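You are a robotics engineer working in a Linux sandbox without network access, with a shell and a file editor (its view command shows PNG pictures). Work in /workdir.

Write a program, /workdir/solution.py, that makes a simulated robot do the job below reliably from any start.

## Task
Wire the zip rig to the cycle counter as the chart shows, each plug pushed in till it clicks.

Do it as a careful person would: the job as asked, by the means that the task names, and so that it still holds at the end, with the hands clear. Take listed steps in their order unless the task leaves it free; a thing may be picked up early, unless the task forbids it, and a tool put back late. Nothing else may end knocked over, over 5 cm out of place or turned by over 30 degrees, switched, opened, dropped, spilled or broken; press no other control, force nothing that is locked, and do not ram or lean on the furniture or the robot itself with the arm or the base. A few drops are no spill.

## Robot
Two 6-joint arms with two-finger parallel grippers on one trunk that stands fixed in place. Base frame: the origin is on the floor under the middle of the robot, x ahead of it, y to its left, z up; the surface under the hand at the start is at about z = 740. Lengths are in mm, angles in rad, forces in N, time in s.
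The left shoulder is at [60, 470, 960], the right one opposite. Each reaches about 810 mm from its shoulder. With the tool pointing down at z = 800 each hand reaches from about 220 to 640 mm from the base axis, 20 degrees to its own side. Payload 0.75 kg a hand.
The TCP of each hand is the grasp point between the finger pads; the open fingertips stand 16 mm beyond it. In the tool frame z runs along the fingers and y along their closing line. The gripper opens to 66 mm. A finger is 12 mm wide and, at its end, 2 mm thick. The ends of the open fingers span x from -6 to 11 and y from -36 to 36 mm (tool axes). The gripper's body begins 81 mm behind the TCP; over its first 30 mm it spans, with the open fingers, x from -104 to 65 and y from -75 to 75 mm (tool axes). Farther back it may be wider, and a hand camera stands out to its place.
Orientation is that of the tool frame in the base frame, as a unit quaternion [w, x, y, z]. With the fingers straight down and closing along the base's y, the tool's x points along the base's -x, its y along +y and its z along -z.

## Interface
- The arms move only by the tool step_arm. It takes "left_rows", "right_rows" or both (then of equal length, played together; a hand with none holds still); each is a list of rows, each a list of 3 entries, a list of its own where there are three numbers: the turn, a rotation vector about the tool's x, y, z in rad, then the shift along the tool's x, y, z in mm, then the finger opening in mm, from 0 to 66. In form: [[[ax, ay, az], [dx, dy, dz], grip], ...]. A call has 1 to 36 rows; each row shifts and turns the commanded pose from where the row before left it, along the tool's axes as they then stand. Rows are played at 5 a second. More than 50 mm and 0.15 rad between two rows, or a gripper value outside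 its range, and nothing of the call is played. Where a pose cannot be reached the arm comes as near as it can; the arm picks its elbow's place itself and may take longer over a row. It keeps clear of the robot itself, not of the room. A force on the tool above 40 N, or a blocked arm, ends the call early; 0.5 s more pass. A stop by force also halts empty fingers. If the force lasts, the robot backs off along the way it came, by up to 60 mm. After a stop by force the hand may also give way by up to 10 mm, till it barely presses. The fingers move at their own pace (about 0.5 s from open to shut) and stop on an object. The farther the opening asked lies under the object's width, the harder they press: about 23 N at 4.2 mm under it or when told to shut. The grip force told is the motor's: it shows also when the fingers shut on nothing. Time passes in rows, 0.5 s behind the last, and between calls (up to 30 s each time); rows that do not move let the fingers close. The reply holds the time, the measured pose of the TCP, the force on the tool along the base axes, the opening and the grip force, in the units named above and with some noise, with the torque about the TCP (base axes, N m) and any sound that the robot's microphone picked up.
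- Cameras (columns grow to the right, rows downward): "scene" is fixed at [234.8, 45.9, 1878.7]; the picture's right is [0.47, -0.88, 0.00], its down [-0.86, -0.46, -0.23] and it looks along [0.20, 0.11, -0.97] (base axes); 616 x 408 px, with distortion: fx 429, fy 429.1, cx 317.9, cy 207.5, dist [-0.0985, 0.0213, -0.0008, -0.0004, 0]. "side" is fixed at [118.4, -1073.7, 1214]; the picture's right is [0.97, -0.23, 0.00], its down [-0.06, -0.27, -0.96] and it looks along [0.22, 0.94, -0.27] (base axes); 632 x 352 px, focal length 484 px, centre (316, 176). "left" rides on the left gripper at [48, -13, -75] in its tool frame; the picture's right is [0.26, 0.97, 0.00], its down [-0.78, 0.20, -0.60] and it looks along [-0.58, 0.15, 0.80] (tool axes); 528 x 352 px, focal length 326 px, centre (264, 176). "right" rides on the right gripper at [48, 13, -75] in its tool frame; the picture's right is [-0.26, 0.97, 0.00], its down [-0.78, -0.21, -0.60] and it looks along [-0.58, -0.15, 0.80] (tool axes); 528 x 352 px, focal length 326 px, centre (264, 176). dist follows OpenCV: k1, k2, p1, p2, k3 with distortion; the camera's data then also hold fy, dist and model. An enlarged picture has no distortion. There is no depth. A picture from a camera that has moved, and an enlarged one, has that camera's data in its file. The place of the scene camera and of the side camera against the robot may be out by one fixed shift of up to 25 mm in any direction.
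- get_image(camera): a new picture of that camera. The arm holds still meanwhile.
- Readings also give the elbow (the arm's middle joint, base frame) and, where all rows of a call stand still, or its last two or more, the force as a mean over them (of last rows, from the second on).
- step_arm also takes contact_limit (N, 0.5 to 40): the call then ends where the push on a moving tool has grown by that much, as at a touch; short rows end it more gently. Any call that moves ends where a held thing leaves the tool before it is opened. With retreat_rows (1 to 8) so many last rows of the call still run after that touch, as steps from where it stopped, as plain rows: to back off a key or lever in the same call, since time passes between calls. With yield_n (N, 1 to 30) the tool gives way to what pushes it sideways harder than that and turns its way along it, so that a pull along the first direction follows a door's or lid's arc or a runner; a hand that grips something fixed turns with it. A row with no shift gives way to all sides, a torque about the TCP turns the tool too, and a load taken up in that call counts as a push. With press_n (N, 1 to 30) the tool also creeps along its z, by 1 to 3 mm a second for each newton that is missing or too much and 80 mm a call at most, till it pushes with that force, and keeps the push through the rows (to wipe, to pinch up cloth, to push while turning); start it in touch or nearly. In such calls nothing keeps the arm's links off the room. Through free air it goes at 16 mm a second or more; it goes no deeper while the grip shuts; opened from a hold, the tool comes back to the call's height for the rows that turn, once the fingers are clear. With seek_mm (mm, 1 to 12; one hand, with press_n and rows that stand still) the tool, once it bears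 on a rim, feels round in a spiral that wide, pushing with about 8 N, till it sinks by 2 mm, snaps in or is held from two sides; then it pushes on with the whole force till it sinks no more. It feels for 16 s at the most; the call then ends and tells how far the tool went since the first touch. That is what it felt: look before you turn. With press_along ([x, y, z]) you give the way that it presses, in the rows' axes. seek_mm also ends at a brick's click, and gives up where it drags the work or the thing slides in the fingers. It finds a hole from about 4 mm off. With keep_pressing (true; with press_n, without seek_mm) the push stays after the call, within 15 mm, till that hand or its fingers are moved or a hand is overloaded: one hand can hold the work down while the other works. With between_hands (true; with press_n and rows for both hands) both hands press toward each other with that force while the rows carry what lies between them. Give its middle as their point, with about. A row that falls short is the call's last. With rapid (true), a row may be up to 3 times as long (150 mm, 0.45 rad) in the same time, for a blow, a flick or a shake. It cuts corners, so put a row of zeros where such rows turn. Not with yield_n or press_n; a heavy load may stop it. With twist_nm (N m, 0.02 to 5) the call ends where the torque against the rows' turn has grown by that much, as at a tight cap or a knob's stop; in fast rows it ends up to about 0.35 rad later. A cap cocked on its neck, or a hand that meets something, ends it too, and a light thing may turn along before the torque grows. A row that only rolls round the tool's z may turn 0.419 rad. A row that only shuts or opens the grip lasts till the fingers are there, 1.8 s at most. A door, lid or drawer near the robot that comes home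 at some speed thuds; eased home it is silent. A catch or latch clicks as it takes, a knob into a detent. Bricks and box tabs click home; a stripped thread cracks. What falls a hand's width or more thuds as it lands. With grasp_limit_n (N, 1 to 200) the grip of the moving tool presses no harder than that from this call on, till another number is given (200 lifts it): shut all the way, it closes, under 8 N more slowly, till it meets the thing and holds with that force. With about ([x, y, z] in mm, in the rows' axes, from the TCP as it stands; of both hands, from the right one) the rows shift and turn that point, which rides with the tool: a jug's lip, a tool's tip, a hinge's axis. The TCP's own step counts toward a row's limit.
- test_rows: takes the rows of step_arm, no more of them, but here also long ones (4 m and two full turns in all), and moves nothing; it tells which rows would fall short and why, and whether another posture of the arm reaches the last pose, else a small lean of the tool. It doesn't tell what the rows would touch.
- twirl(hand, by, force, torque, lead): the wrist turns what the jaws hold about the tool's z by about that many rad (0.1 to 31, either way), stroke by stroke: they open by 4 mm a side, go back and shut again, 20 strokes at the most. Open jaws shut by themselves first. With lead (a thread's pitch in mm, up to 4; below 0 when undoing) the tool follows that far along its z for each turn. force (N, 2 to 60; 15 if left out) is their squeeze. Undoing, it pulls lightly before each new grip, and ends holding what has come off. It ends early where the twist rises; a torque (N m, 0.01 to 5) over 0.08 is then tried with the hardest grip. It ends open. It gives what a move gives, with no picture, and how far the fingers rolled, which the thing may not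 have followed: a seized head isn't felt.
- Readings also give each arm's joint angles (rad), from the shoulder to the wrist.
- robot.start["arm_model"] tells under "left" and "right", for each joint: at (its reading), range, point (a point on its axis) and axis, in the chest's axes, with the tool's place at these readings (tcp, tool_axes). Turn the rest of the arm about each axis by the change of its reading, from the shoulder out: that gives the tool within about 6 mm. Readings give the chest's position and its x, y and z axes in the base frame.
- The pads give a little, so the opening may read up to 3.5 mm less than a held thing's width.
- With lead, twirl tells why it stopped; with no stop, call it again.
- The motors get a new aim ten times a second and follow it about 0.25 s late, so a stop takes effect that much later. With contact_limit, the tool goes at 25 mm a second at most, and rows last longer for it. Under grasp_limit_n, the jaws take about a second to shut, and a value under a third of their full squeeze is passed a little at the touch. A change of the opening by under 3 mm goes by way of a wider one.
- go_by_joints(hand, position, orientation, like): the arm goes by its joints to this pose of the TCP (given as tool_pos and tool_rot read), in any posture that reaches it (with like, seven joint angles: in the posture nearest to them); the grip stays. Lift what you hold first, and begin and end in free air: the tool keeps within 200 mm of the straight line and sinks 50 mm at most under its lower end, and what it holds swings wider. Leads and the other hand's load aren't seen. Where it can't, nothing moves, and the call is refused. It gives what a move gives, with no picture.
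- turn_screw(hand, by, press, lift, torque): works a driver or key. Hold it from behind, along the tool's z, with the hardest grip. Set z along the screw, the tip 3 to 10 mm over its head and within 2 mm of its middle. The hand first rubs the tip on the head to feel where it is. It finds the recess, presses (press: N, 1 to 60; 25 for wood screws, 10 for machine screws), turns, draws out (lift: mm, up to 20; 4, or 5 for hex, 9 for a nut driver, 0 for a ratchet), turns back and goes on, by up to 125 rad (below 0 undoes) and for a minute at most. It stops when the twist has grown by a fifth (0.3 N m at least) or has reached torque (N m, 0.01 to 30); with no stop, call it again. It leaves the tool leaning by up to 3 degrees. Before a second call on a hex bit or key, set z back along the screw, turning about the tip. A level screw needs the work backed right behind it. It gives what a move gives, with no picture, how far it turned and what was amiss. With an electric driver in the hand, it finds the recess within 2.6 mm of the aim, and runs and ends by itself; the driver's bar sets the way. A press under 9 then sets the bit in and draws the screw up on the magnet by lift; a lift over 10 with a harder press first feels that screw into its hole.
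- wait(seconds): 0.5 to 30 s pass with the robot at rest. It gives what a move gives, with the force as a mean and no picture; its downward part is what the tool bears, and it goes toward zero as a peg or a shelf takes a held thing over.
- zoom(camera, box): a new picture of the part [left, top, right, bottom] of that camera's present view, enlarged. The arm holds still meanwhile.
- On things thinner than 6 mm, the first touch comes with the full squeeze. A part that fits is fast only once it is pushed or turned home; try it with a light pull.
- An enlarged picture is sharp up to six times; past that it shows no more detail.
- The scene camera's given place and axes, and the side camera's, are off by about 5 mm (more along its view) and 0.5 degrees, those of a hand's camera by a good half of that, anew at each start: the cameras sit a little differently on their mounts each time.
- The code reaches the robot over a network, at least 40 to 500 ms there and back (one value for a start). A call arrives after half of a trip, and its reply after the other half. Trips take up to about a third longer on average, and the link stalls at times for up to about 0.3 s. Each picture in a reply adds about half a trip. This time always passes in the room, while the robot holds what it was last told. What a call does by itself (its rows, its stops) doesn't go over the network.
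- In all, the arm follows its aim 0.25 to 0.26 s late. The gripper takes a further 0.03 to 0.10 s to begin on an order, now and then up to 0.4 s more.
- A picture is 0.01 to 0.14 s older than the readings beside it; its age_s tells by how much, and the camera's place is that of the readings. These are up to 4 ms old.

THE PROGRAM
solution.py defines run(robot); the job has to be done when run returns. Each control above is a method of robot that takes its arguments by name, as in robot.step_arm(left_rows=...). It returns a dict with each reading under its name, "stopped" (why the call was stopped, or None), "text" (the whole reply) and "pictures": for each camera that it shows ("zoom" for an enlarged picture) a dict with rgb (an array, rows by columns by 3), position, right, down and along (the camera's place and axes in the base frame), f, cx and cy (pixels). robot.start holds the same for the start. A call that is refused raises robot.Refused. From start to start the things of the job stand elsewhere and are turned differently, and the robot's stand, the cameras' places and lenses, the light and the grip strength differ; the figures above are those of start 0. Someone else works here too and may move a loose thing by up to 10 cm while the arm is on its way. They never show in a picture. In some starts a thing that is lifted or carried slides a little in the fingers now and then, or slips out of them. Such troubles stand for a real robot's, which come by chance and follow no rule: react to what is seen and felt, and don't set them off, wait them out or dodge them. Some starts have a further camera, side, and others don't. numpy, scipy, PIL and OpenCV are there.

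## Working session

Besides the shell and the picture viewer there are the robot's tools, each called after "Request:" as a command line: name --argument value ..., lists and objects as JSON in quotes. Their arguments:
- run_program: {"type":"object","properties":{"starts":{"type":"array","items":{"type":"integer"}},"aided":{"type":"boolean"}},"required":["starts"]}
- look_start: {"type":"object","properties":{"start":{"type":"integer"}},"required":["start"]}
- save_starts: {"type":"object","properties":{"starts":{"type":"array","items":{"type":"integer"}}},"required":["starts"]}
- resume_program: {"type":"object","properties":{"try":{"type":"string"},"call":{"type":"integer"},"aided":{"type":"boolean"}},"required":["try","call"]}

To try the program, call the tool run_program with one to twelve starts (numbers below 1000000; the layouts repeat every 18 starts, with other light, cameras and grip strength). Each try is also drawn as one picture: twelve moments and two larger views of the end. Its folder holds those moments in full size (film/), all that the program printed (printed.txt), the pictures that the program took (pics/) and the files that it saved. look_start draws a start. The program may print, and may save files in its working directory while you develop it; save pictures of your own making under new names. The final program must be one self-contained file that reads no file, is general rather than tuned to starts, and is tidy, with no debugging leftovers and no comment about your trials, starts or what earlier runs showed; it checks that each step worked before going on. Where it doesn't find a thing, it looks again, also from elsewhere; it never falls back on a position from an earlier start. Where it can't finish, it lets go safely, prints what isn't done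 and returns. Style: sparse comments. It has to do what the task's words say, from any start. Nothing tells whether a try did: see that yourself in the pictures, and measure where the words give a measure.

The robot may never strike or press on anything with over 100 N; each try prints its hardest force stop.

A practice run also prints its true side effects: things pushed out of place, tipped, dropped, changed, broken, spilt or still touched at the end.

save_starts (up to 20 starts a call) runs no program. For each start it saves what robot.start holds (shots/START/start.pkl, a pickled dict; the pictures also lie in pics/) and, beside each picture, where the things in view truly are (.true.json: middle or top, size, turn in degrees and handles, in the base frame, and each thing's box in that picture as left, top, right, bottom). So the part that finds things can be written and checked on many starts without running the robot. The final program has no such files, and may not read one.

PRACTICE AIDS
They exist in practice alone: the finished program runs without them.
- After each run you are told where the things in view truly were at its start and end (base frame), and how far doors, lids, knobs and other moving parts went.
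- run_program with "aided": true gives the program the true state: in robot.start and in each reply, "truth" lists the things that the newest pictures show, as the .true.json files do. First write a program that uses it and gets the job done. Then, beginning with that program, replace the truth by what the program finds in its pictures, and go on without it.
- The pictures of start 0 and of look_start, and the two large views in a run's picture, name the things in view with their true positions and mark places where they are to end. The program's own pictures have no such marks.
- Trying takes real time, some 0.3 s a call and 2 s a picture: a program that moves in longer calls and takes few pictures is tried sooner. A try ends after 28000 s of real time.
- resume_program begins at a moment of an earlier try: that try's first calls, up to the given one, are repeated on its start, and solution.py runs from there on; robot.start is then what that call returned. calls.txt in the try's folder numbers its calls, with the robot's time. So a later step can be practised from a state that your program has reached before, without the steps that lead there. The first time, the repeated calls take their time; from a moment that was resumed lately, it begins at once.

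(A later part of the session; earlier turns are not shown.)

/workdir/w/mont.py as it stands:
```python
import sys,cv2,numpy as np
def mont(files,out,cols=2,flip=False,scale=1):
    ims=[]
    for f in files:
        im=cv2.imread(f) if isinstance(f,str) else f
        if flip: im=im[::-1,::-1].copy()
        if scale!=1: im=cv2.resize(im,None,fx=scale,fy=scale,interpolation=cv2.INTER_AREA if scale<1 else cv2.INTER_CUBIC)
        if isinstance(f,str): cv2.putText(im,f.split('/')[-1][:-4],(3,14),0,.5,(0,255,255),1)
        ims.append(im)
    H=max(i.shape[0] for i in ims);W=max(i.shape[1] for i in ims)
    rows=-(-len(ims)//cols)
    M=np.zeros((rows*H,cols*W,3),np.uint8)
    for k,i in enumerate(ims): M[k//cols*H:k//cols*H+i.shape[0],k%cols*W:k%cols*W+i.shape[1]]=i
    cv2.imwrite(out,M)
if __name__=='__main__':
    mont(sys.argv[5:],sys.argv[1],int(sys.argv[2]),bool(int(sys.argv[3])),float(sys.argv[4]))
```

View /workdir/w/m.png

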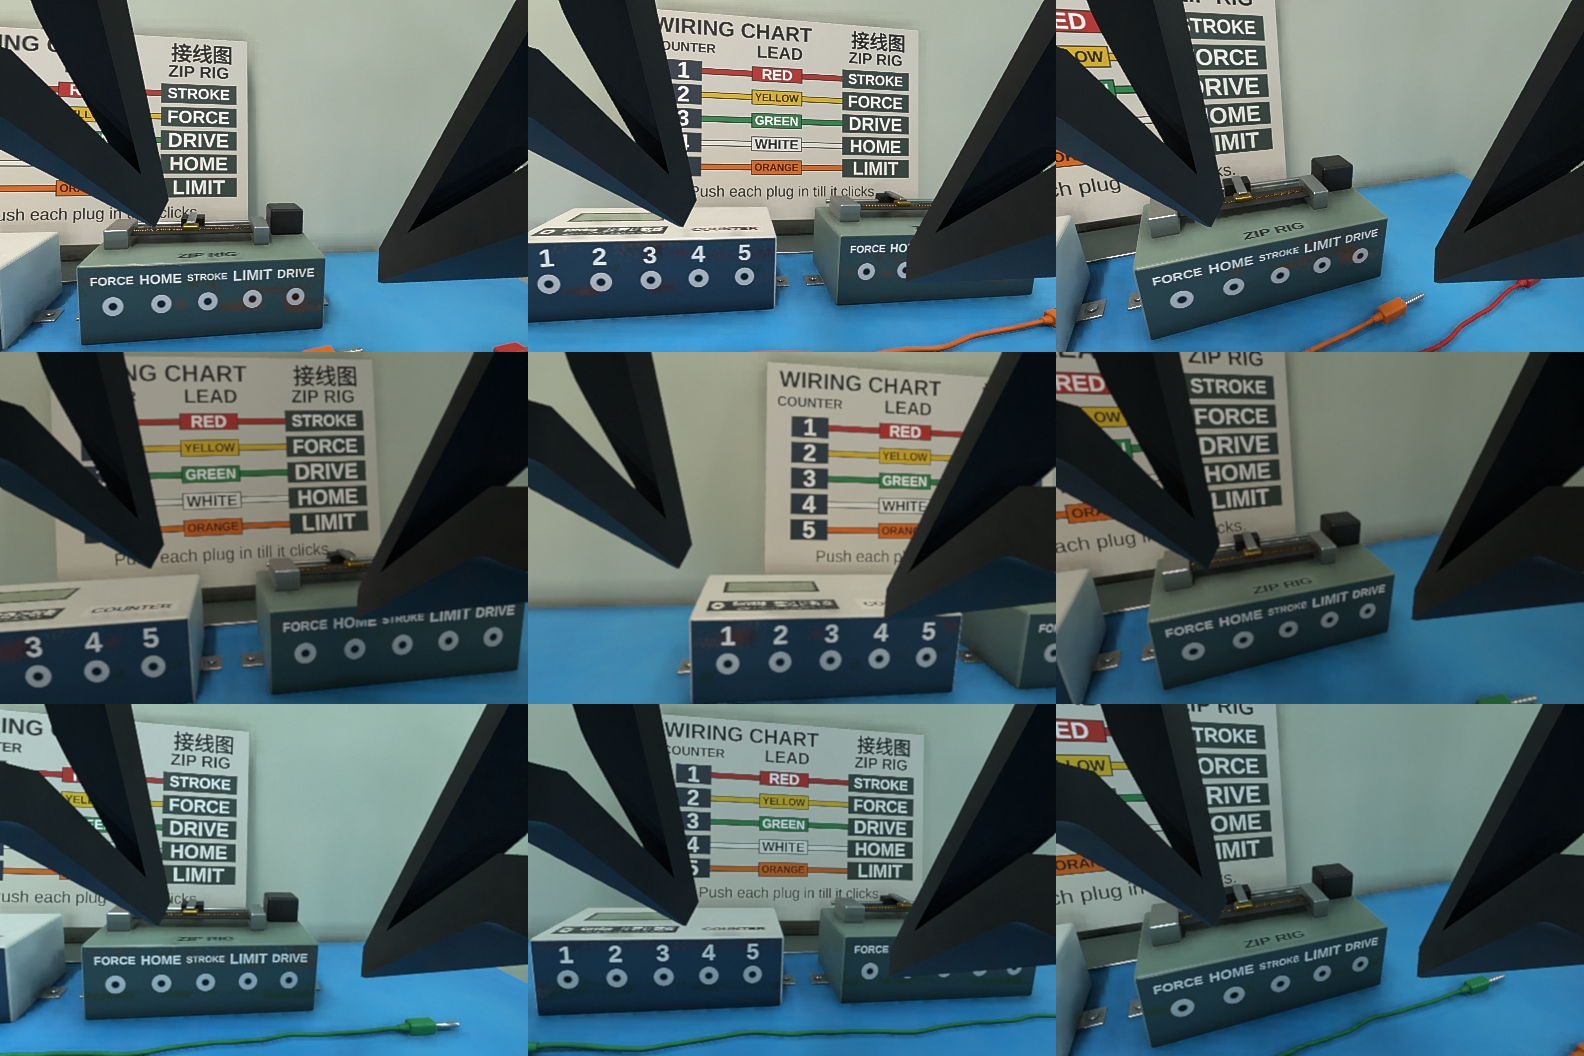

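```bash
cd /workdir && wc -l src/* && cat mk.sh && cat src/a_geom.py src/b_arm.py
```

```text
   50 src/a_geom.py
  221 src/b_arm.py
  105 src/c_panel.py
  200 src/d_plug.py
  121 src/g_room.py
   51 src/h_push.py
  290 src/j_job.py
   41 src/x_dbg.py
 1079 total
cd /workdir; cat src/[a-j]_*.py src/x_dbg.py > solution.py; python3 -m py_compile solution.py
"""Wire the zip rig to the cycle counter as the chart shows. Lengths in mm, base frame."""
import copy
import itertools
from dataclasses import dataclass

import cv2
import numpy as np
from scipy.ndimage import map_coordinates
from scipy.optimize import least_squares, linear_sum_assignment
from scipy.spatial.transform import Rotation

TABLE = 740.0
SOCKET_Z = TABLE + 40
PITCH = 45.0
RING_RADIUS = 9.75
BODY_LENGTH, BODY_WIDTH, PIN_LENGTH, PIN_RADIUS = 30.0, 14.0, 30.0, 3.2
REST_Z = TABLE + BODY_WIDTH / 2
TIP = BODY_LENGTH / 2 + PIN_LENGTH
X, Y, Z = np.eye(3)


class Trouble(Exception):
    pass


def turn(vector):
    return cv2.Rodrigues(np.asarray(vector, float))[0]


def turn_vector(R):
    return Rotation.from_matrix(R).as_rotvec()


def unit(v):
    return v / np.linalg.norm(v, axis=-1, keepdims=True)


def angle_about(axis, a, b):
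    return np.arctan2(axis @ np.cross(a, b), a @ b - (a @ axis) * (b @ axis))


def heading(degrees):
    return turn(Z * np.radians(degrees))


def attitude(yaw, tilt=0.0, roll=0.0):
    """Tool axes for a level plug that points along yaw, with the wrist tilted back over its cable."""
    return heading(yaw) @ turn(X * np.radians(roll)) @ turn(-Y * np.radians(tilt)) @ np.diag([-1.0, 1, -1])


class Arm:
    """One arm in true coordinates: joint offsets, sag and friction are taken out here."""

    JOINTS = [0, 1, 3, 4, 5, 6]
    STIFFNESS = np.array([65, 400, 340, 16, 56, 16]) * 1e3

    def __init__(self, robot, name):
        self.robot, self.name = robot, name
        self.side = 1 if name == "left" else -1
        model, chest = robot.start["arm_model"][name], np.round(robot.start["chest position"])
        self.zero = np.array(model["at"])[self.JOINTS]
        self.limits = np.array(model["range"])[self.JOINTS]
        self.axes = unit(np.array(model["axis"])[self.JOINTS])
        self.points = np.array(model["point"])[self.JOINTS] + chest
        self.tcp = np.array(model["tcp"]) + chest
        self.tool = Rotation.from_matrix(np.array(model["tool_axes"]).T).as_matrix()
        self.errors = np.zeros(12)  # joint offsets, the camera's shift, the camera's turn
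        self.read(robot.start)
        self.first_view = View(self, robot.start["pictures"][name])
        self.eye, self.eye_axes = self.first_view.eye, self.first_view.eye_axes
        self.command, self.opening, self.in_step = self.q.copy(), 66.0, False
        self.trim, self.sense = np.zeros(6), np.zeros(6)

    def fk(self, q):
        R, t, axes, points = np.eye(3), np.zeros(3), [], []
        for axis, point, angle in zip(self.axes, self.points, q - self.zero):
            axes.append(R @ axis)
            points.append(t + R @ point)
            R = R @ turn(axis * angle)
            t = points[-1] - R @ point
        p, axes = t + R @ self.tcp, np.array(axes)
        return p, R @ self.tool, np.vstack([np.cross(axes, p - points).T, axes.T])

    def ik(self, p, R):
        """Joint readings that put the tool truly at this pose; out of reach, the elbow is straight."""
        a, (shoulder, elbow, wrist) = self.axes, self.points[[1, 2, 4]]
        spin = R @ self.tool.T
        aim = p - spin @ (self.tcp - wrist) - shoulder
        d = np.zeros(6)
        d[0] = angle_about(a[0], wrist - shoulder, aim)
        upper, fore = elbow - shoulder, wrist - elbow
        cosine = (aim @ aim - upper @ upper - fore @ fore) / 2 / np.linalg.norm(upper) / np.linalg.norm(fore)
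        d[2] = np.arccos(np.clip(cosine, -1, 1)) - angle_about(a[2], upper, fore)
        d[1] = angle_about(a[1], upper + turn(a[2] * d[2]) @ fore, turn(-a[0] * d[0]) @ aim)
        rest = (turn(a[0] * d[0]) @ turn(a[1] * d[1]) @ turn(a[2] * d[2])).T @ spin
        d[4] = np.arccos(np.clip(-a[3] @ rest @ -a[5], -1, 1)) - angle_about(a[4], a[3], a[5])
        d[3] = angle_about(a[3], turn(a[4] * d[4]) @ a[5], rest @ a[5])
        d[5] = angle_about(a[5], a[4], (turn(a[3] * d[3]) @ turn(a[4] * d[4])).T @ rest @ a[4])
        return (self.zero + d - self.errors[:6] + np.pi) % (2 * np.pi) - np.pi

    def at_ease(self, q, spare=1.0):
        """Away from the joints' ends, the straight elbow and the straight wrist."""
        margin = spare * np.array([0.1, 0.06, 0.55, 0.1, 0.08, 0.08])
        return q[4] > 0.25 * spare and all(q > self.limits[:, 0] + margin) and all(q < self.limits[:, 1] - margin)

    def reaches(self, p, R):
        return self.at_ease(self.ik(p, R))

    def pose(self, q=None):
        return self.fk((self.q if q is None else q) + self.errors[:6])[:2]

    def read(self, reply):
        """The joint readings are coarse, so the finer tool pose is merged in."""
        q = np.array(reply[self.name + "_joint angles"])[self.JOINTS]
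        p, R, J = self.fk(q)
        seen = Rotation.from_quat(np.roll(reply[self.name + "_tool_rot"], -1)).as_matrix()
        miss = np.r_[reply[self.name + "_tool_pos"] - p, turn_vector(seen @ R.T)]
        weight = np.repeat([12.0, 1200.0], 3)
        system = np.vstack([J * weight[:, None], np.eye(6) * 1200])
        self.q = q + np.linalg.lstsq(system, np.r_[miss * weight, np.zeros(6)], rcond=None)[0]
        self.width = reply[self.name + "_width"]
        self.force = np.array(reply[self.name + "_ft_force"])

    def lag(self, q):
        """How far the command must lead the joints, for gravity and for friction in the present sense."""
        radius = np.hypot(*(self.fk(q)[0] - 200 * self.fk(q)[1][:, 2] - self.points[1])[:2])
        sag = np.array([0, -0.047 * radius, -9, 0, 0, 0])
        play = np.array([4, 3 + 0.019 * radius, 6.5, 2, 1.5, 3.5])
        return (sag + play * self.sense) * 1e-3 + self.trim

    def give(self, q, point, force):
        """How far the joints bend under this force at this point."""
        p, _, J = self.fk(q + self.errors[:6])
        return J.T @ np.r_[force, np.cross(point - p, force)] / self.STIFFNESS

    def line(self, start, goal, step):
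        """Joint waypoints: the tool goes straight and turns the way the joints would."""
        (a, Ra), (b, Rb) = self.pose(start), self.pose(goal)
        n = max(np.linalg.norm(b - a) / step, abs(goal - start).max() / 0.09,
                np.linalg.norm(turn_vector(Ra.T @ Rb)) / 0.09)
        shares = np.linspace(0, 1, int(n) + 2)[1:-1]
        if n > 2:
            shares = np.r_[shares, (shares[-1] + 2) / 3]
        turns = [self.pose(start + s * (goal - start))[1] for s in shares]
        return [self.ik(a + s * (b - a), R) for s, R in zip(shares, turns)] + [goal]

    def rows(self, commands):
        rows, last = [], self.command
        for command in commands:
            parts = 1
            while True:
                poses = [self.fk(q)[:2] for q in np.linspace(last, command, parts + 1)]
                steps = [(turn_vector(Ra.T @ Rb), Ra.T @ (b - a)) for (a, Ra), (b, Rb) in zip(poses, poses[1:])]
                if all(np.linalg.norm(w) < 0.14 and np.linalg.norm(d) < 48 for w, d in steps):
                    break
                parts += 1
            rows += [[w.tolist(), d.tolist(), self.opening] for w, d in steps]
            last = command
        return rows

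    def play(self, commands, **options):
        """Returns what the robot said, and why it fell short if it did."""
        rows, text = self.rows(commands), ""
        self.command = commands[-1]
        for i in range(0, len(rows), 36):
            reply = self.robot.step_arm(**{self.name + "_rows": rows[i:i + 36]}, **options)
            self.read(reply)
            text += reply["text"]
            if reply["stopped"] or "out of reach" in reply["text"]:
                self.command = self.q + (0 if reply["stopped"] else self.lag(self.q))
                self.in_step = False
                return text, reply["stopped"] or f"the {self.name} hand fell short of its aim"
        return text, None

    def synchronise(self):
        """Rows are relative; in free air, this makes the commanded pose known again."""
        self.trim[:] = 0
        self.command = self.q + self.lag(self.q)
        p, R, _ = self.fk(self.command)
        quaternion = np.roll(Rotation.from_matrix(R).as_quat(), 1)
        self.read(self.robot.go_by_joints(hand=self.name, position=p.tolist(), orientation=quaternion.tolist(),
                                          like=np.insert(self.q, 2, 0).tolist()))
        self.in_step = True

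    def allows(self, path):
        """Whether the robot would follow this path without meeting itself."""
        rows, (p, R, _) = [], self.fk(self.command)
        for q in path[::-1][::1 + len(path) // 36][::-1]:
            a, Ra, _ = self.fk(q + self.lag(q))
            rows.append([turn_vector(R.T @ Ra).tolist(), (R.T @ (a - p)).tolist(), self.opening])
            p, R = a, Ra
        return "fall short" not in self.robot.test_rows(**{self.name + "_rows": rows})["text"]

    def follow(self, path, learn=True):
        commands, last = [], self.q
        for q in path:
            self.sense = np.where(abs(q - last) > 1.2e-3, np.sign(q - last), self.sense)
            commands.append(q + self.lag(q))
            last = q
        _, stopped = self.play(commands)
        if stopped:
            raise Trouble(stopped)
        if learn:
            self.trim = np.clip(self.trim + 0.8 * np.clip(last - self.q, -0.012, 0.012), -0.04, 0.04)

    def move(self, p, R, step=35, within=None, tries=4):
        goal = self.ik(np.asarray(p, float), R)
        for _ in range(tries if within else 1):
            self.follow(self.line(self.q, goal, step))
            if within and np.linalg.norm(self.pose()[0] - p) < within:
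                break

    def grip(self, opening, rows=2):
        self.opening = float(opening)
        self.play([self.command] * rows)

    def view(self):
        return View(self, self.robot.get_image(camera=self.name)["pictures"][self.name])

    def close_view(self, points):
        """An enlarged picture round these points."""
        whole = copy.copy(self.first_view)
        whole.q = self.q
        whole.locate(self.errors)
        pixels, size = whole.project(points), np.array(whole.rgb.shape[1::-1])
        half = size * np.clip(((np.ptp(pixels, axis=0) + 50) / size).max(), 0.3, 1) / 2
        middle = np.clip((pixels.min(axis=0) + pixels.max(axis=0)) / 2, half, size - half)
        box = [int(v) for v in np.r_[middle - half, middle + half]]
        return View(self, self.robot.zoom(camera=self.name, box=box)["pictures"]["zoom"])

    def viewpoint(self, target, distance, yaw, pitch, roll=0):
        """The tool pose from which a row along y at the target shows level, below the fingers."""
        sight = heading(yaw) @ turn(Y * np.radians(pitch)) @ X
        up = unit(np.cross(sight, Y))
        camera = np.column_stack([np.cross(up, sight), up, sight]) @ turn(Z * np.radians(roll))
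        R = camera @ turn([-0.3, -0.11 * self.side, 0]) @ self.eye_axes.T
        return target - distance * sight - R @ self.eye, R


class View:
    """A picture of a hand camera."""

    def __init__(self, arm, picture):
        self.arm, self.q, self.rgb = arm, arm.q.copy(), picture["rgb"]
        self.f, self.centre = picture["f"], np.array([picture["cx"], picture["cy"]]) - 0.5
        p, R, _ = arm.fk(self.q)
        self.eye = R.T @ (picture["position"] - p)
        self.eye_axes = R.T @ np.column_stack([picture[k] for k in ("right", "down", "along")])
        self.locate(arm.errors)

    def locate(self, errors):
        self.tcp, self.tool, _ = self.arm.fk(self.q + errors[:6])
        self.position = self.tcp + self.tool @ (self.eye + errors[6:9])
        self.axes = self.tool @ turn(errors[9:]) @ self.eye_axes

    def project(self, points):
        v = (np.asarray(points) - self.position) @ self.axes
        return self.f * v[..., :2] / np.maximum(v[..., 2:], 1) + self.centre

    def ray(self, pixels):
        v = (np.asarray(pixels) - self.centre) / self.f
        return np.concatenate([v, np.ones_like(v[..., :1])], -1) @ self.axes.T

    def on_level(self, pixels, z):
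        ray = self.ray(pixels)
        return self.position + ray * (z - self.position[2]) / np.minimum(ray[..., 2:], -1e-3)

    def scale(self, point):
        return self.f / ((point - self.position) @ self.axes[:, 2])
```

```bash
cd /workdir && cat src/c_panel.py src/d_plug.py
```

```text
def find_rings(view):
    """Pale rings with a dark hole, as rows of column, row and diameter."""
    grey = cv2.GaussianBlur(cv2.resize(view.rgb[..., 0], None, fx=2, fy=2, interpolation=cv2.INTER_CUBIC), (0, 0), 1)
    hits = []
    for level in (28, 35, 45, 58, 72, 90, 110, 130, 155):
        contours, tree = cv2.findContours(np.uint8(grey > level), cv2.RETR_CCOMP, cv2.CHAIN_APPROX_NONE)
        for hole, links in zip(contours, tree[0] if contours else ()):
            rim = contours[links[3]]
            if links[3] < 0 or len(hole) < 8 or not 25 < len(rim) < 900:
                continue
            (centre, size, angle), (middle, bore, _) = cv2.fitEllipse(rim), cv2.fitEllipse(hole)
            local = (rim[:, 0] - centre) @ heading(angle)[:2, :2] / size * 2
            if (np.std(np.linalg.norm(local, axis=1)) < 0.04 and 0.25 ** 2 < np.prod(bore) / np.prod(size) < 0.52 ** 2
                    and np.hypot(*np.subtract(centre, middle)) < 0.08 * max(size)):
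                hits.append([centre[0] / 2 - 0.25, centre[1] / 2 - 0.25, max(size) / 2])
    hits, rings = np.reshape(hits, (-1, 3)), []
    while len(hits):
        same = np.linalg.norm(hits[:, :2] - hits[0, :2], axis=1) < 3
        rings.append(np.median(hits[same], axis=0))
        hits = hits[~same]
    return np.reshape(rings, (-1, 3))


def find_socket_rows(view):
    """Each full row of five sockets in the view: its pixels from left to right, and roughly its middle."""
    rings = find_rings(view)
    places = view.position + view.ray(rings[:, :2]) * view.f * 2 * RING_RADIUS / rings[:, 2:]
    for a, b in itertools.permutations(range(len(rings)), 2):
        span = places[a] - places[b]
        if abs(span[1] - 4 * PITCH) > 45 or np.linalg.norm(span) > 6 * PITCH:
            continue
        expected = view.project(np.linspace(places[a], places[b], 5))
        gaps = np.linalg.norm(expected[:, None] - rings[:, :2], axis=2) / rings[:, 2]
        if gaps.min(axis=1).max() < 0.45:
            row = gaps.argmin(axis=1)
            yield rings[row, :2], places[row].mean(axis=0)


@dataclass(eq=False)
class Panel:
    """The front of a box. Its yaw points into the box."""

    x: float
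    y: float
    yaw: float = 0.0

    @property
    def middle(self):
        return np.array([self.x, self.y, SOCKET_Z])

    @property
    def axes(self):
        return heading(self.yaw)

    @property
    def sockets(self):
        return self.middle + np.outer(PITCH * np.arange(2, -3, -1), self.axes[:, 1])

    def depth(self, points):
        """How deep points lie in the box, or in what stands on it; negative outside."""
        x, y, z = np.moveaxis((points - self.middle) @ self.axes, -1, 0)
        return np.max([np.min([x - back, 122 - abs(y), top - z], axis=0) for back, top in ((0, 42), (22, 72))], axis=0)


class Survey:
    """Fits the panels' places and both arms' errors to every sighting of the sockets."""

    SPREAD = np.repeat([0.05, 2.5, 0.005], [6, 3, 3])

    def __init__(self, arms):
        self.arms, self.panels, self.sightings = arms, [], []

    def add(self, view):
        rows = list(find_socket_rows(view))
        for pixels, middle in rows:
            known = [p for p in self.panels if abs(p.y - middle[1]) < 130]
            if not known:
                known = [Panel(*middle[:2])]
                self.panels += known
            self.sightings.append((view, known[0], pixels))
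        if rows:
            self.fit()
        return bool(rows)

    def misses(self, values):
        for arm, errors in zip(self.arms, values[:24].reshape(2, 12)):
            arm.errors = errors * self.SPREAD
        for panel, place in zip(self.panels, values[24:].reshape(-1, 3)):
            panel.x, panel.y, panel.yaw = place
        misses = [values[:24], values[26::3] / 10]
        for view, panel, pixels in self.sightings:
            view.locate(view.arm.errors)
            misses.append((view.project(panel.sockets) - pixels).ravel() / 0.4)
        return np.concatenate(misses)

    def fit(self):
        start = np.r_[np.ravel([arm.errors / self.SPREAD for arm in self.arms]),
                      np.ravel([(p.x, p.y, p.yaw) for p in self.panels])]
        rough = least_squares(self.misses, start, x_scale="jac", max_nfev=8)
        self.misses(least_squares(self.misses, rough.x, x_scale="jac", loss="soft_l1", f_scale=2, max_nfev=8).x)

    def count(self, arm, panel=None):
        return sum(view.arm is arm and panel in (None, seen) for view, seen, _ in self.sightings)




HUES = {"red": (1, 10), "orange": (24, 10), "yellow": (50, 13), "green": (140, 30), "white": None}


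def ramp(value, low, high):
    return np.clip((value - low) / (high - low), 0, 1)


def likeness(view, colour):
    """For each pixel, from 0 to 1, how well it passes for the lead of this colour."""
    rgb = cv2.GaussianBlur(np.float32(view.rgb), (0, 0), 0.7)
    hue, saturation, value = cv2.split(cv2.cvtColor(rgb, cv2.COLOR_RGB2HSV))
    if HUES[colour] is None:
        bluish = abs(hue - 210) < 50
        return ramp(saturation, 0.3 + 0.1 * bluish, 0.18 + 0.08 * bluish) * ramp(rgb.min(axis=2), 50, 85)
    middle, width = HUES[colour]
    off = abs((hue - middle + 180) % 360 - 180)
    return ramp(off, 1.25 * width, 0.9 * width) * ramp(saturation, 0.2, 0.42) * ramp(value, 25, 50)


def bare_table(view):
    hue, saturation, value = cv2.split(cv2.cvtColor(np.float32(view.rgb), cv2.COLOR_RGB2HSV))
    return np.float32((abs(hue - 206) < 18) & (saturation > 0.3) & (value > 70))


def hoops(*sections):
    angles = np.linspace(0, 2 * np.pi, 48, endpoint=False)
    return np.array([[x, r * np.cos(a), r * np.sin(a)] for x, r in sections for a in angles])


def rounded_box(half, radius):
    ways = unit(np.array(list(itertools.product((0.0, 1.0), repeat=3))[1:]))
    return np.array([(np.array(half) - radius + radius * way) * signs
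                     for way in ways for signs in itertools.product((-1, 1), repeat=3)])


BODY = rounded_box([14.85, 6.85, 6.85], 2.65)
BOOT = hoops((-14.85, 4.4), (-24.75, 3.0))
PIN = hoops((15, PIN_RADIUS), (TIP, PIN_RADIUS))
CORD = hoops((-25, 2.0), (-33, 3.5))
RING = hoops((0, RING_RADIUS))


def sample(image, pixels):
    return cv2.remap(image, np.float32(pixels), None, cv2.INTER_LINEAR, borderMode=cv2.BORDER_REPLICATE)


def in_picture(view, pixels, margin=2):
    return np.all((pixels > margin) & (pixels < np.array(view.rgb.shape[1::-1]) - 1 - margin), axis=-1)


def silhouette(view, centre, axes, solids, covers):
    """Points about a millimetre apart on the outline of some convex solids, and their outward normals."""
    hulls = []
    for solid in solids + covers:
        pixels = view.project(centre + solid @ axes.T)
        order = cv2.convexHull(np.float32(pixels), returnPoints=False)[:, 0]
        order = np.r_[order, order[0]]
        sides = np.diff(pixels[order], axis=0)
        hulls.append((solid[order], pixels[order], unit(sides[:, ::-1] * [1, -1]), np.linalg.norm(sides, axis=1)))
    scale, points, normals = view.scale(centre), [], []
    for hull in hulls[:len(solids)]:
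        corners, _, outward, lengths = hull
        run = np.r_[0, np.cumsum(lengths)]
        marks = np.arange(0, run[-1], scale)
        on = np.column_stack([np.interp(marks, run, corners[:, k]) for k in range(3)])
        pixels = view.project(centre + on @ axes.T)
        free = in_picture(view, pixels)
        for other in hulls:
            if other is not hull:
                free &= ((pixels[:, None] - other[1][:-1]) * other[2]).sum(axis=2).max(axis=1) > 0.5 * scale
        points.append(on[free])
        normals.append(outward[np.searchsorted(run, marks[free], side="right") - 1])
    return np.concatenate(points), np.concatenate(normals)


def find_edges(view, mask, pixels, normals, reach, gap, depth):
    """Along each normal, the sharpest step out of the mask, and how clear it is."""
    steps = np.arange(-reach, reach + 0.1, 0.25)
    line = pixels[:, None] + steps[:, None] * normals[:, None]
    rgb, out = np.float32(view.rgb), normals[:, None]
    slope = np.linalg.norm(sample(rgb, line + 0.7 * out) - sample(rgb, line - 0.7 * out), axis=2)
    within = np.max([sample(mask, line - k * gap * out) for k in range(1, depth + 1)], axis=0)
    clear = within * (1 - sample(mask, line + gap * out))
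    best = (slope * clear * np.exp(-0.7 * (steps / reach) ** 2)).argmax(axis=1)
    each = np.arange(len(pixels))
    contrast = slope / (np.linalg.norm(sample(rgb, line), axis=2) + 20)
    return line[each, best], (clear * ramp(contrast, 0.04, 0.14))[each, best]


def fit_outline(view, mask, centre, axes, spread, solids, covers, reaches):
    """Moves a model till its outline lies on the mask's edges. Also gives the share that does."""
    def placed(change):
        return centre + axes @ change[:3], axes @ turn(change[3:])

    def misses(change):
        p, R = placed(change)
        return ((view.project(p + points @ R.T) - edges) * normals).sum(axis=1)

    change, scale = np.zeros(6), view.scale(centre)
    noise = max(0.5, 0.12 * scale)
    for reach in reaches:
        p, R = placed(change)
        points, normals = silhouette(view, p, R, solids, covers)
        if len(points) < 20:
            return centre, axes, 0.0
        edges, clear = find_edges(view, mask, view.project(p + points @ R.T), normals,
                                  max(2, reach * scale), max(1.5, 0.4 * scale), int(np.clip(1.6 * scale, 1, 6)))
        for _ in range(4):
            miss = misses(change)
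            slopes = np.column_stack([(misses(change + 1e-4 * way) - miss) / 1e-4 for way in np.eye(6)])
            weight = clear / (1 + (miss / max(noise, 0.3 * reach * scale)) ** 2) / noise ** 2 / 4
            change -= np.linalg.solve(slopes.T * weight @ slopes + np.diag(1 / spread ** 2),
                                      slopes.T * weight @ miss + change / spread ** 2)
    fit_outline.last = edges, clear, misses(change)  # DBG
    return *placed(change), np.mean((clear > 0.4) & (abs(misses(change)) < 2.5 * noise))


@dataclass(eq=False)
class Plug:
    """The middle of a plug's body, and its axes with x along the pin."""

    colour: str
    centre: np.ndarray
    axes: np.ndarray
    score: float = 0.0

    @property
    def yaw(self):
        return np.degrees(np.arctan2(self.axes[1, 0], self.axes[0, 0]))


LYING = np.array([8, 8, 1, 0.05, 0.05, 0.3])


def fit_plug(view, mask, guess, spread, reaches):
    return Plug(guess.colour, *fit_outline(view, mask, guess.centre, guess.axes, spread,
                                           [BODY, BOOT], [PIN, CORD], reaches))


def seen_share(view, mask, plug, points):
    pixels = view.project(plug.centre + np.atleast_3d(points) @ plug.axes.T)
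    return sample(mask, pixels) * in_picture(view, pixels)


def cord_behind(view, mask, plug):
    """From -1 to 1: how much more of the lead is seen behind the plug than ahead of it."""
    fan = np.array([[r * heading(a)[:, 0] for a in np.linspace(-1, 1, 21) * 0.55 * r] for r in range(20, 75, 5)])
    return seen_share(view, mask, plug, -fan).max(axis=1).mean() - seen_share(view, mask, plug, fan).max(axis=1).mean()


def patch(xs, ys):
    return np.array([[[x, y, 0.0] for x in xs] for y in ys])


def on_open_table(view, panels, point):
    low = view.position + np.linspace(0.6, 1, 20)[:, None] * (point - view.position)
    return 150 < point[0] < 680 and abs(point[1]) < 720 and not any(p.depth(low).max() > 0 for p in panels)


def find_plugs(view, colour, panels):
    """The plugs of this colour that lie on the table: places where the lead is thick, tried both ways round."""
    mask, bare, lit, plugs = likeness(view, colour), bare_table(view), np.float32(view.rgb.max(axis=2) > 55), []
    bridged = cv2.morphologyEx(mask, cv2.MORPH_CLOSE, cv2.getStructuringElement(cv2.MORPH_ELLIPSE, (9, 9)))
    mask = np.maximum(mask, bridged * (1 - bare))
    thickness = cv2.distanceTransform(np.uint8(mask > 0.5), cv2.DIST_L2, 5)
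    pixels = np.dstack(np.meshgrid(np.arange(mask.shape[1]), np.arange(mask.shape[0])))
    places = view.on_level(pixels, REST_Z)
    distance = (places - view.position) @ view.axes[:, 2]
    thickness *= distance / view.f * (distance < 600)
    for _ in range(12):
        peak = np.unravel_index(thickness.argmax(), mask.shape)
        if thickness[peak] < 4.5:
            break
        near = np.linalg.norm(places - places[peak], axis=2) < max(30, 2.5 * thickness[peak])
        core = places[near & (thickness > 0.65 * thickness[peak])]
        wide, thickness[near] = thickness[peak] > 14, 0
        if wide or len(core) < 6 or not on_open_table(view, panels, core.mean(axis=0)):
            continue
        long = np.linalg.eigh(np.cov(core[:, :2].T))[1][:, 1]
        fits = [fit_plug(view, mask, Plug(colour, core.mean(axis=0), heading(yaw)), LYING, (6, 4, 2.5, 1.5, 1))
                for yaw in np.degrees(np.arctan2(long[1], long[0])) + np.array([0, 180])]
        best = max(fits, key=lambda plug: plug.score + 0.5 * cord_behind(view, mask, plug))
        filled = seen_share(view, mask, best, patch(range(-22, 12, 2), (-2, 0, 2))).mean()
        flanked = seen_share(view, bare, best, patch(range(-24, 30, 2), (-17, -13, 13, 17))).mean()
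        if best.score > 0.6 and filled > 0.7 and flanked > 0.4 and cord_behind(view, mask, best) > 0.15:
            best.score *= seen_share(view, lit, best, patch(range(-60, 61, 4), (0,))).mean()
            plugs.append(best)
    return plugs


def ring_offset(view, mouth, axes, plug):
    """How far, along its panel, a socket's pale ring lies from where it is expected; none if it isn't clear."""
    red = np.float32(view.rgb[..., 0])
    dark, pale = np.percentile(sample(red, view.project(mouth + patch(range(-13, 14), range(-13, 14))[..., ::-1] @ axes.T)), [25, 85])
    covers = [(plug.centre + solid @ plug.axes.T - mouth) @ axes for solid in (PIN, BODY)]
    seen, _, score = fit_outline(view, ramp((red - dark) / (pale - dark + 1), 0.35, 0.65), mouth, axes,
                                 np.array([0.05, 3, 3, 1e-3, 1e-3, 1e-3]), [RING], covers, (3, 2, 1, 0.6))
    return (seen - mouth) * (score > 0.35)
```

```bash
cd /workdir && cat src/g_room.py src/h_push.py src/x_dbg.py; cat w/load.py
```

```text
@dataclass(eq=False)
class Socket:
    panel: Panel
    index: int
    name: str
    colour: str
    seated: bool = False
    tries: int = 0

    @property
    def mouth(self):
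        return self.panel.sockets[self.index]

    @property
    def axis(self):
        return self.panel.axes[:, 0]

    def plug_at(self, depth, roll=0.0):
        """A plug in line with the socket, its pin so deep in it."""
        return Plug(self.colour, self.mouth + (depth - TIP) * self.axis, self.panel.axes @ turn(X * np.radians(roll)))


def block(*spans):
    return list(itertools.product(*(np.linspace(low, high, 2 + int((high - low) / 35)) for low, high in spans)))


OPENING = 23.0
HAND = np.array(block((-28, 28), (-75, 75), (-110, -75)) + block((35, 66), (-25, 25), (-105, -68))
                + block((-104, -55), (-35, 35), (-135, -85)) + block((-35, 35), (-35, 35), (-230, -110)))


def fingers(opening):
    return np.array([[x, sign * (opening / 2 + y), 16 - 58 * t] for t in np.linspace(0, 1, 7) for sign in (-1, 1)
                     for x in (-6 - 24 * t, 8 + 22 * t) for y in (0, 2 + 26 * t)])


def tool_pose(plug, hold):
    """Where the tool is when the plug, held like this, lies there. A hold is a plug in the tool's frame."""
    R = plug.axes @ hold.axes.T
    return plug.centre - R @ hold.centre, R


def hold_for(colour, tilt, lean):
    """The hold that a plug on the table gets from fingers whose tips just clear the table."""
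    R = attitude(0, tilt, lean)
    along = (BODY_WIDTH / 2 - 1 + (fingers(OPENING) @ R[2]).min() - R[2, 0]) / R[2, 2]
    return Plug(colour, np.array([1, 0, along]), R.T)


def squared(hold):
    """The pads turn a plug till its sides lie flat on them."""
    along = unit(hold.axes[:, 0] * [1, 0, 1])
    return Plug(hold.colour, hold.centre, np.column_stack([along, Y, np.cross(along, Y)]))


def in_room(hold, p, R):
    return Plug(hold.colour, p + R @ hold.centre, R @ hold.axes, hold.score)


def in_tool(plug, p, R):
    return Plug(plug.colour, R.T @ (plug.centre - p), R.T @ plug.axes, plug.score)


def levelled(plug):
    return Plug(plug.colour, np.r_[plug.centre[:2], np.clip(plug.centre[2], REST_Z, REST_Z + 8)], heading(plug.yaw))


class Room:
    """What is known of the table: the boxes, their sockets, the loose plugs and the bare places."""

    CELLS = np.dstack([*np.mgrid[150:650:2, -700:700:2], np.full((250, 700), TABLE + 3)])

    def __init__(self, panels):
        self.panels, self.sockets, self.loose = panels, [], []
        self.clutter = np.ones(self.CELLS.shape[:2])

    def clearance(self, p, R, opening, hold=None):
        """The least gap between the hand, with what it holds, and anything that stands on the table."""
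        body = p + HAND @ R.T
        points = [body, p + fingers(opening) @ R.T]
        if hold:
            points.append(p + (hold.centre + np.outer([-20, 0, 15, 30, TIP], hold.axes[:, 0])) @ R.T)
        points = np.concatenate(points)
        gaps = [body[:, 2].min() - TABLE - 12] + [-panel.depth(points).max() for panel in self.panels]
        gaps += [panel.x + 105 - points[:, 0].max() for panel in self.panels]
        for socket in self.sockets:
            if socket.seated:
                gaps.append((abs(points - socket.mouth + 20 * socket.axis) - [20, 7, 7]).max(axis=1).min())
        return min(gaps)

    def open_sockets(self, colour=None):
        return [s for s in self.sockets if not s.seated and colour in (None, s.colour)]

    def plugs(self, colour):
        return [plug for plug in self.loose if plug.colour == colour]

    def forget(self, plug):
        self.loose = [p for p in self.loose if p.colour != plug.colour or np.linalg.norm(p.centre - plug.centre) > 30]

    def note(self, view):
        lit = np.float32(view.rgb.max(axis=2) > 55)
        for colour in {socket.colour for socket in self.open_sockets()}:
            mask = likeness(view, colour)
            for plug in self.plugs(colour):
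                middle = patch(range(-12, 13, 3), (-3, 0, 3))
                if seen_share(view, lit, plug, middle).min() > 0.5 > 2 * seen_share(view, mask, plug, middle).mean():
                    self.forget(plug)
            for plug in find_plugs(view, colour, self.panels):
                same = [p.score for p in self.plugs(colour) if np.linalg.norm(p.centre - plug.centre) < 8]
                if plug.score > max([0.75, *same]) - 0.15:
                    self.forget(plug)
                    self.loose.append(plug)
        pixels = view.project(self.CELLS)
        shown = in_picture(view, pixels) & (sample(cv2.erode(lit, np.ones((5, 5))), pixels) > 0.9)
        self.clutter[shown] = 1 - sample(bare_table(view), pixels)[shown]

    def cluttered(self, plug, points):
        x, y, _ = (plug.centre + points @ plug.axes.T).T
        return map_coordinates(self.clutter, [(x - 150) / 2, (y + 700) / 2], order=1, cval=1).mean()


class Push:
    """Guides a held plug along a socket's axis. The arm is soft, so the command leads by what the push bends it."""

    def __init__(self, arm, hold, socket, roll, offset):
        self.arm, self.hold, self.socket, self.roll, self.offset = arm, hold, socket, roll, offset
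        self.force = 0.0

    def pose(self, depth):
        p, R = tool_pose(self.socket.plug_at(depth, self.roll), self.hold)
        return p + self.offset, R

    def depth(self, p, R):
        return (p + R @ self.hold.centre - self.socket.mouth) @ self.socket.axis + TIP

    def step(self, depth, force, rows=2):
        arm = self.arm
        q = arm.ik(*self.pose(depth))
        command = q + arm.lag(q) + arm.give(q, self.socket.mouth, force * self.socket.axis)
        text, stopped = arm.play(np.linspace(arm.command, command, rows + 1)[1:])
        self.force = force
        now = self.depth(*arm.pose())
        p, R = self.pose(now)
        note("  aim %.1f f %.0f -> %.1f" % (depth, force, now), "off", arm.pose()[0] - p, np.degrees(turn_vector(arm.pose()[1] @ R.T)), "F", arm.force, "w", arm.width, stopped or "")  # DBG
        if stopped:
            raise Trouble(stopped)
        return now, "snap" in text

    def run(self):
        arm = self.arm
        arm.move(*self.pose(-12), step=5, within=0.7, tries=2)
        arm.move(*self.pose(-3), step=3, within=0.5, tries=3)
        note("  ready", arm.pose()[0] - self.pose(-3)[0], arm.force, arm.q)  # DBG
        way = np.sign(arm.ik(*self.pose(20)) - arm.ik(*self.pose(10)))
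        arm.sense = way
        now, snapped = self.step(5, 0, 4)
        force = 0
        for _ in range(25):
            arm.trim += 0.5 * (arm.ik(*self.pose(now)) - arm.q)
            before = now
            now, snapped = self.step(min(now + 3, 30), force)
            if snapped or force >= 24 and now - before < 0.3:
                break
            if now - before < 2:
                force = min(force + 2, 24)
        if snapped:
            now, _ = self.step(30, force)
        arm.sense[:] = 0
        self.step(now, 0, 4)
        return snapped


import pickle,time,traceback
np.set_printoptions(precision=1,suppress=True,linewidth=170)
SPY=[]
def note(*a): print('[%d]'%SPY[0].n,*[round(float(x),2) if isinstance(x,(float,np.floating)) else x for x in a])
class Spy:
    def __init__(s,robot):
        s.robot=robot;s.start=robot.start;s.Refused=robot.Refused;s.truth=robot.start.get('truth');s.n=0;s.t=0;s.last=robot.start;SPY[:]=[s]
    def __getattr__(s,name):
        f=getattr(s.robot,name)
        def g(**kw):
            r=f(**kw);s.n+=1;s.last=r;s.t=r.get('time_s',s.t)
            if name=='step_arm':
                ex=[l for l in r['text'].split('\n') if not l.startswith(('left_','right_','chest','time_s','left joints','right joints'))]
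                if ex: print('   [%d] >>'%s.n,' | '.join(ex))
            if r.get('truth'): s.truth=r['truth']
            return r
        return g
    def plugs(s,c=None): return [(t['name'][:-5],np.array(t['centre']),(t['yaw']+270)%360-180,t['tilt']) for t in (s.truth or []) if t['name'].endswith('plug') and c in (None,t['name'][:-5])]
VIEWS=[]
def _wrap(name):
    f=getattr(Arm,name)
    def g(self,*a):
        v=f(self,*a);r=self.robot.last
        import sys
        fr=sys._getframe(1);tag=fr.f_code.co_name
        if tag=='visit': tag=fr.f_back.f_code.co_name
        loc={k:dict(vars(x)) for k,x in fr.f_locals.items() if isinstance(x,Plug)}
        if 'socket' in fr.f_locals: loc['mouth']=fr.f_locals['socket'].mouth
        pic=dict(list(r['pictures'].values())[0]);png=cv2.imencode('.png',pic.pop('rgb'))[1]
        VIEWS.append(dict(n=self.robot.n,hand=self.name,q=v.q,pic=pic,png=png,truth=self.robot.plugs(),errors=self.errors.copy(),tag=tag,width=self.width,loc=loc))
        return v
    setattr(Arm,name,g)
_wrap('view');_wrap('close_view')
def run(robot):
    robot=Spy(robot);job=Job(robot)
    try: job.run()
    except Exception: traceback.print_exc(file=__import__('sys').stdout)
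    print('seated',[s.seated for s in job.room.sockets],'cpu',time.process_time())
    pickle.dump(dict(views=VIEWS,start=dict(robot.start),errors=[a.errors for a in job.arms],panels=[(p.x,p.y,p.yaw) for p in job.survey.panels],clutter=job.room.clutter),open('dump.pkl','wb'))
import pickle,glob,sys
def source(*names):
    return ''.join(open(f).read() for n in names for f in sorted(glob.glob(f'/workdir/src/{n}_*.py')))
exec(source(*'abcdfghj'))
sys.path.insert(0,'/workdir/w')
from mont import mont
np.set_printoptions(precision=2,suppress=True,linewidth=200)
class Rb: pass
def load(run):
    D=pickle.load(open(f'/workdir/runs/{run}/dump.pkl','rb'))
    rb=Rb();rb.start=D['start'];A={h:Arm(rb,h) for h in ('left','right')}
    for a,e in zip(A.values(),D['errors']): a.errors=e
    V=[]
    for d in D['views']:
        a=A[d['hand']];a.q=d['q'];p=dict(d['pic']);p['rgb']=cv2.imdecode(d['png'],1);v=View(a,p);v.d=d;v.tag=d['tag'];v.run=run;V.append(v)
    return D,A,V
def bgr(v): return v.rgb[...,::-1].copy()
```

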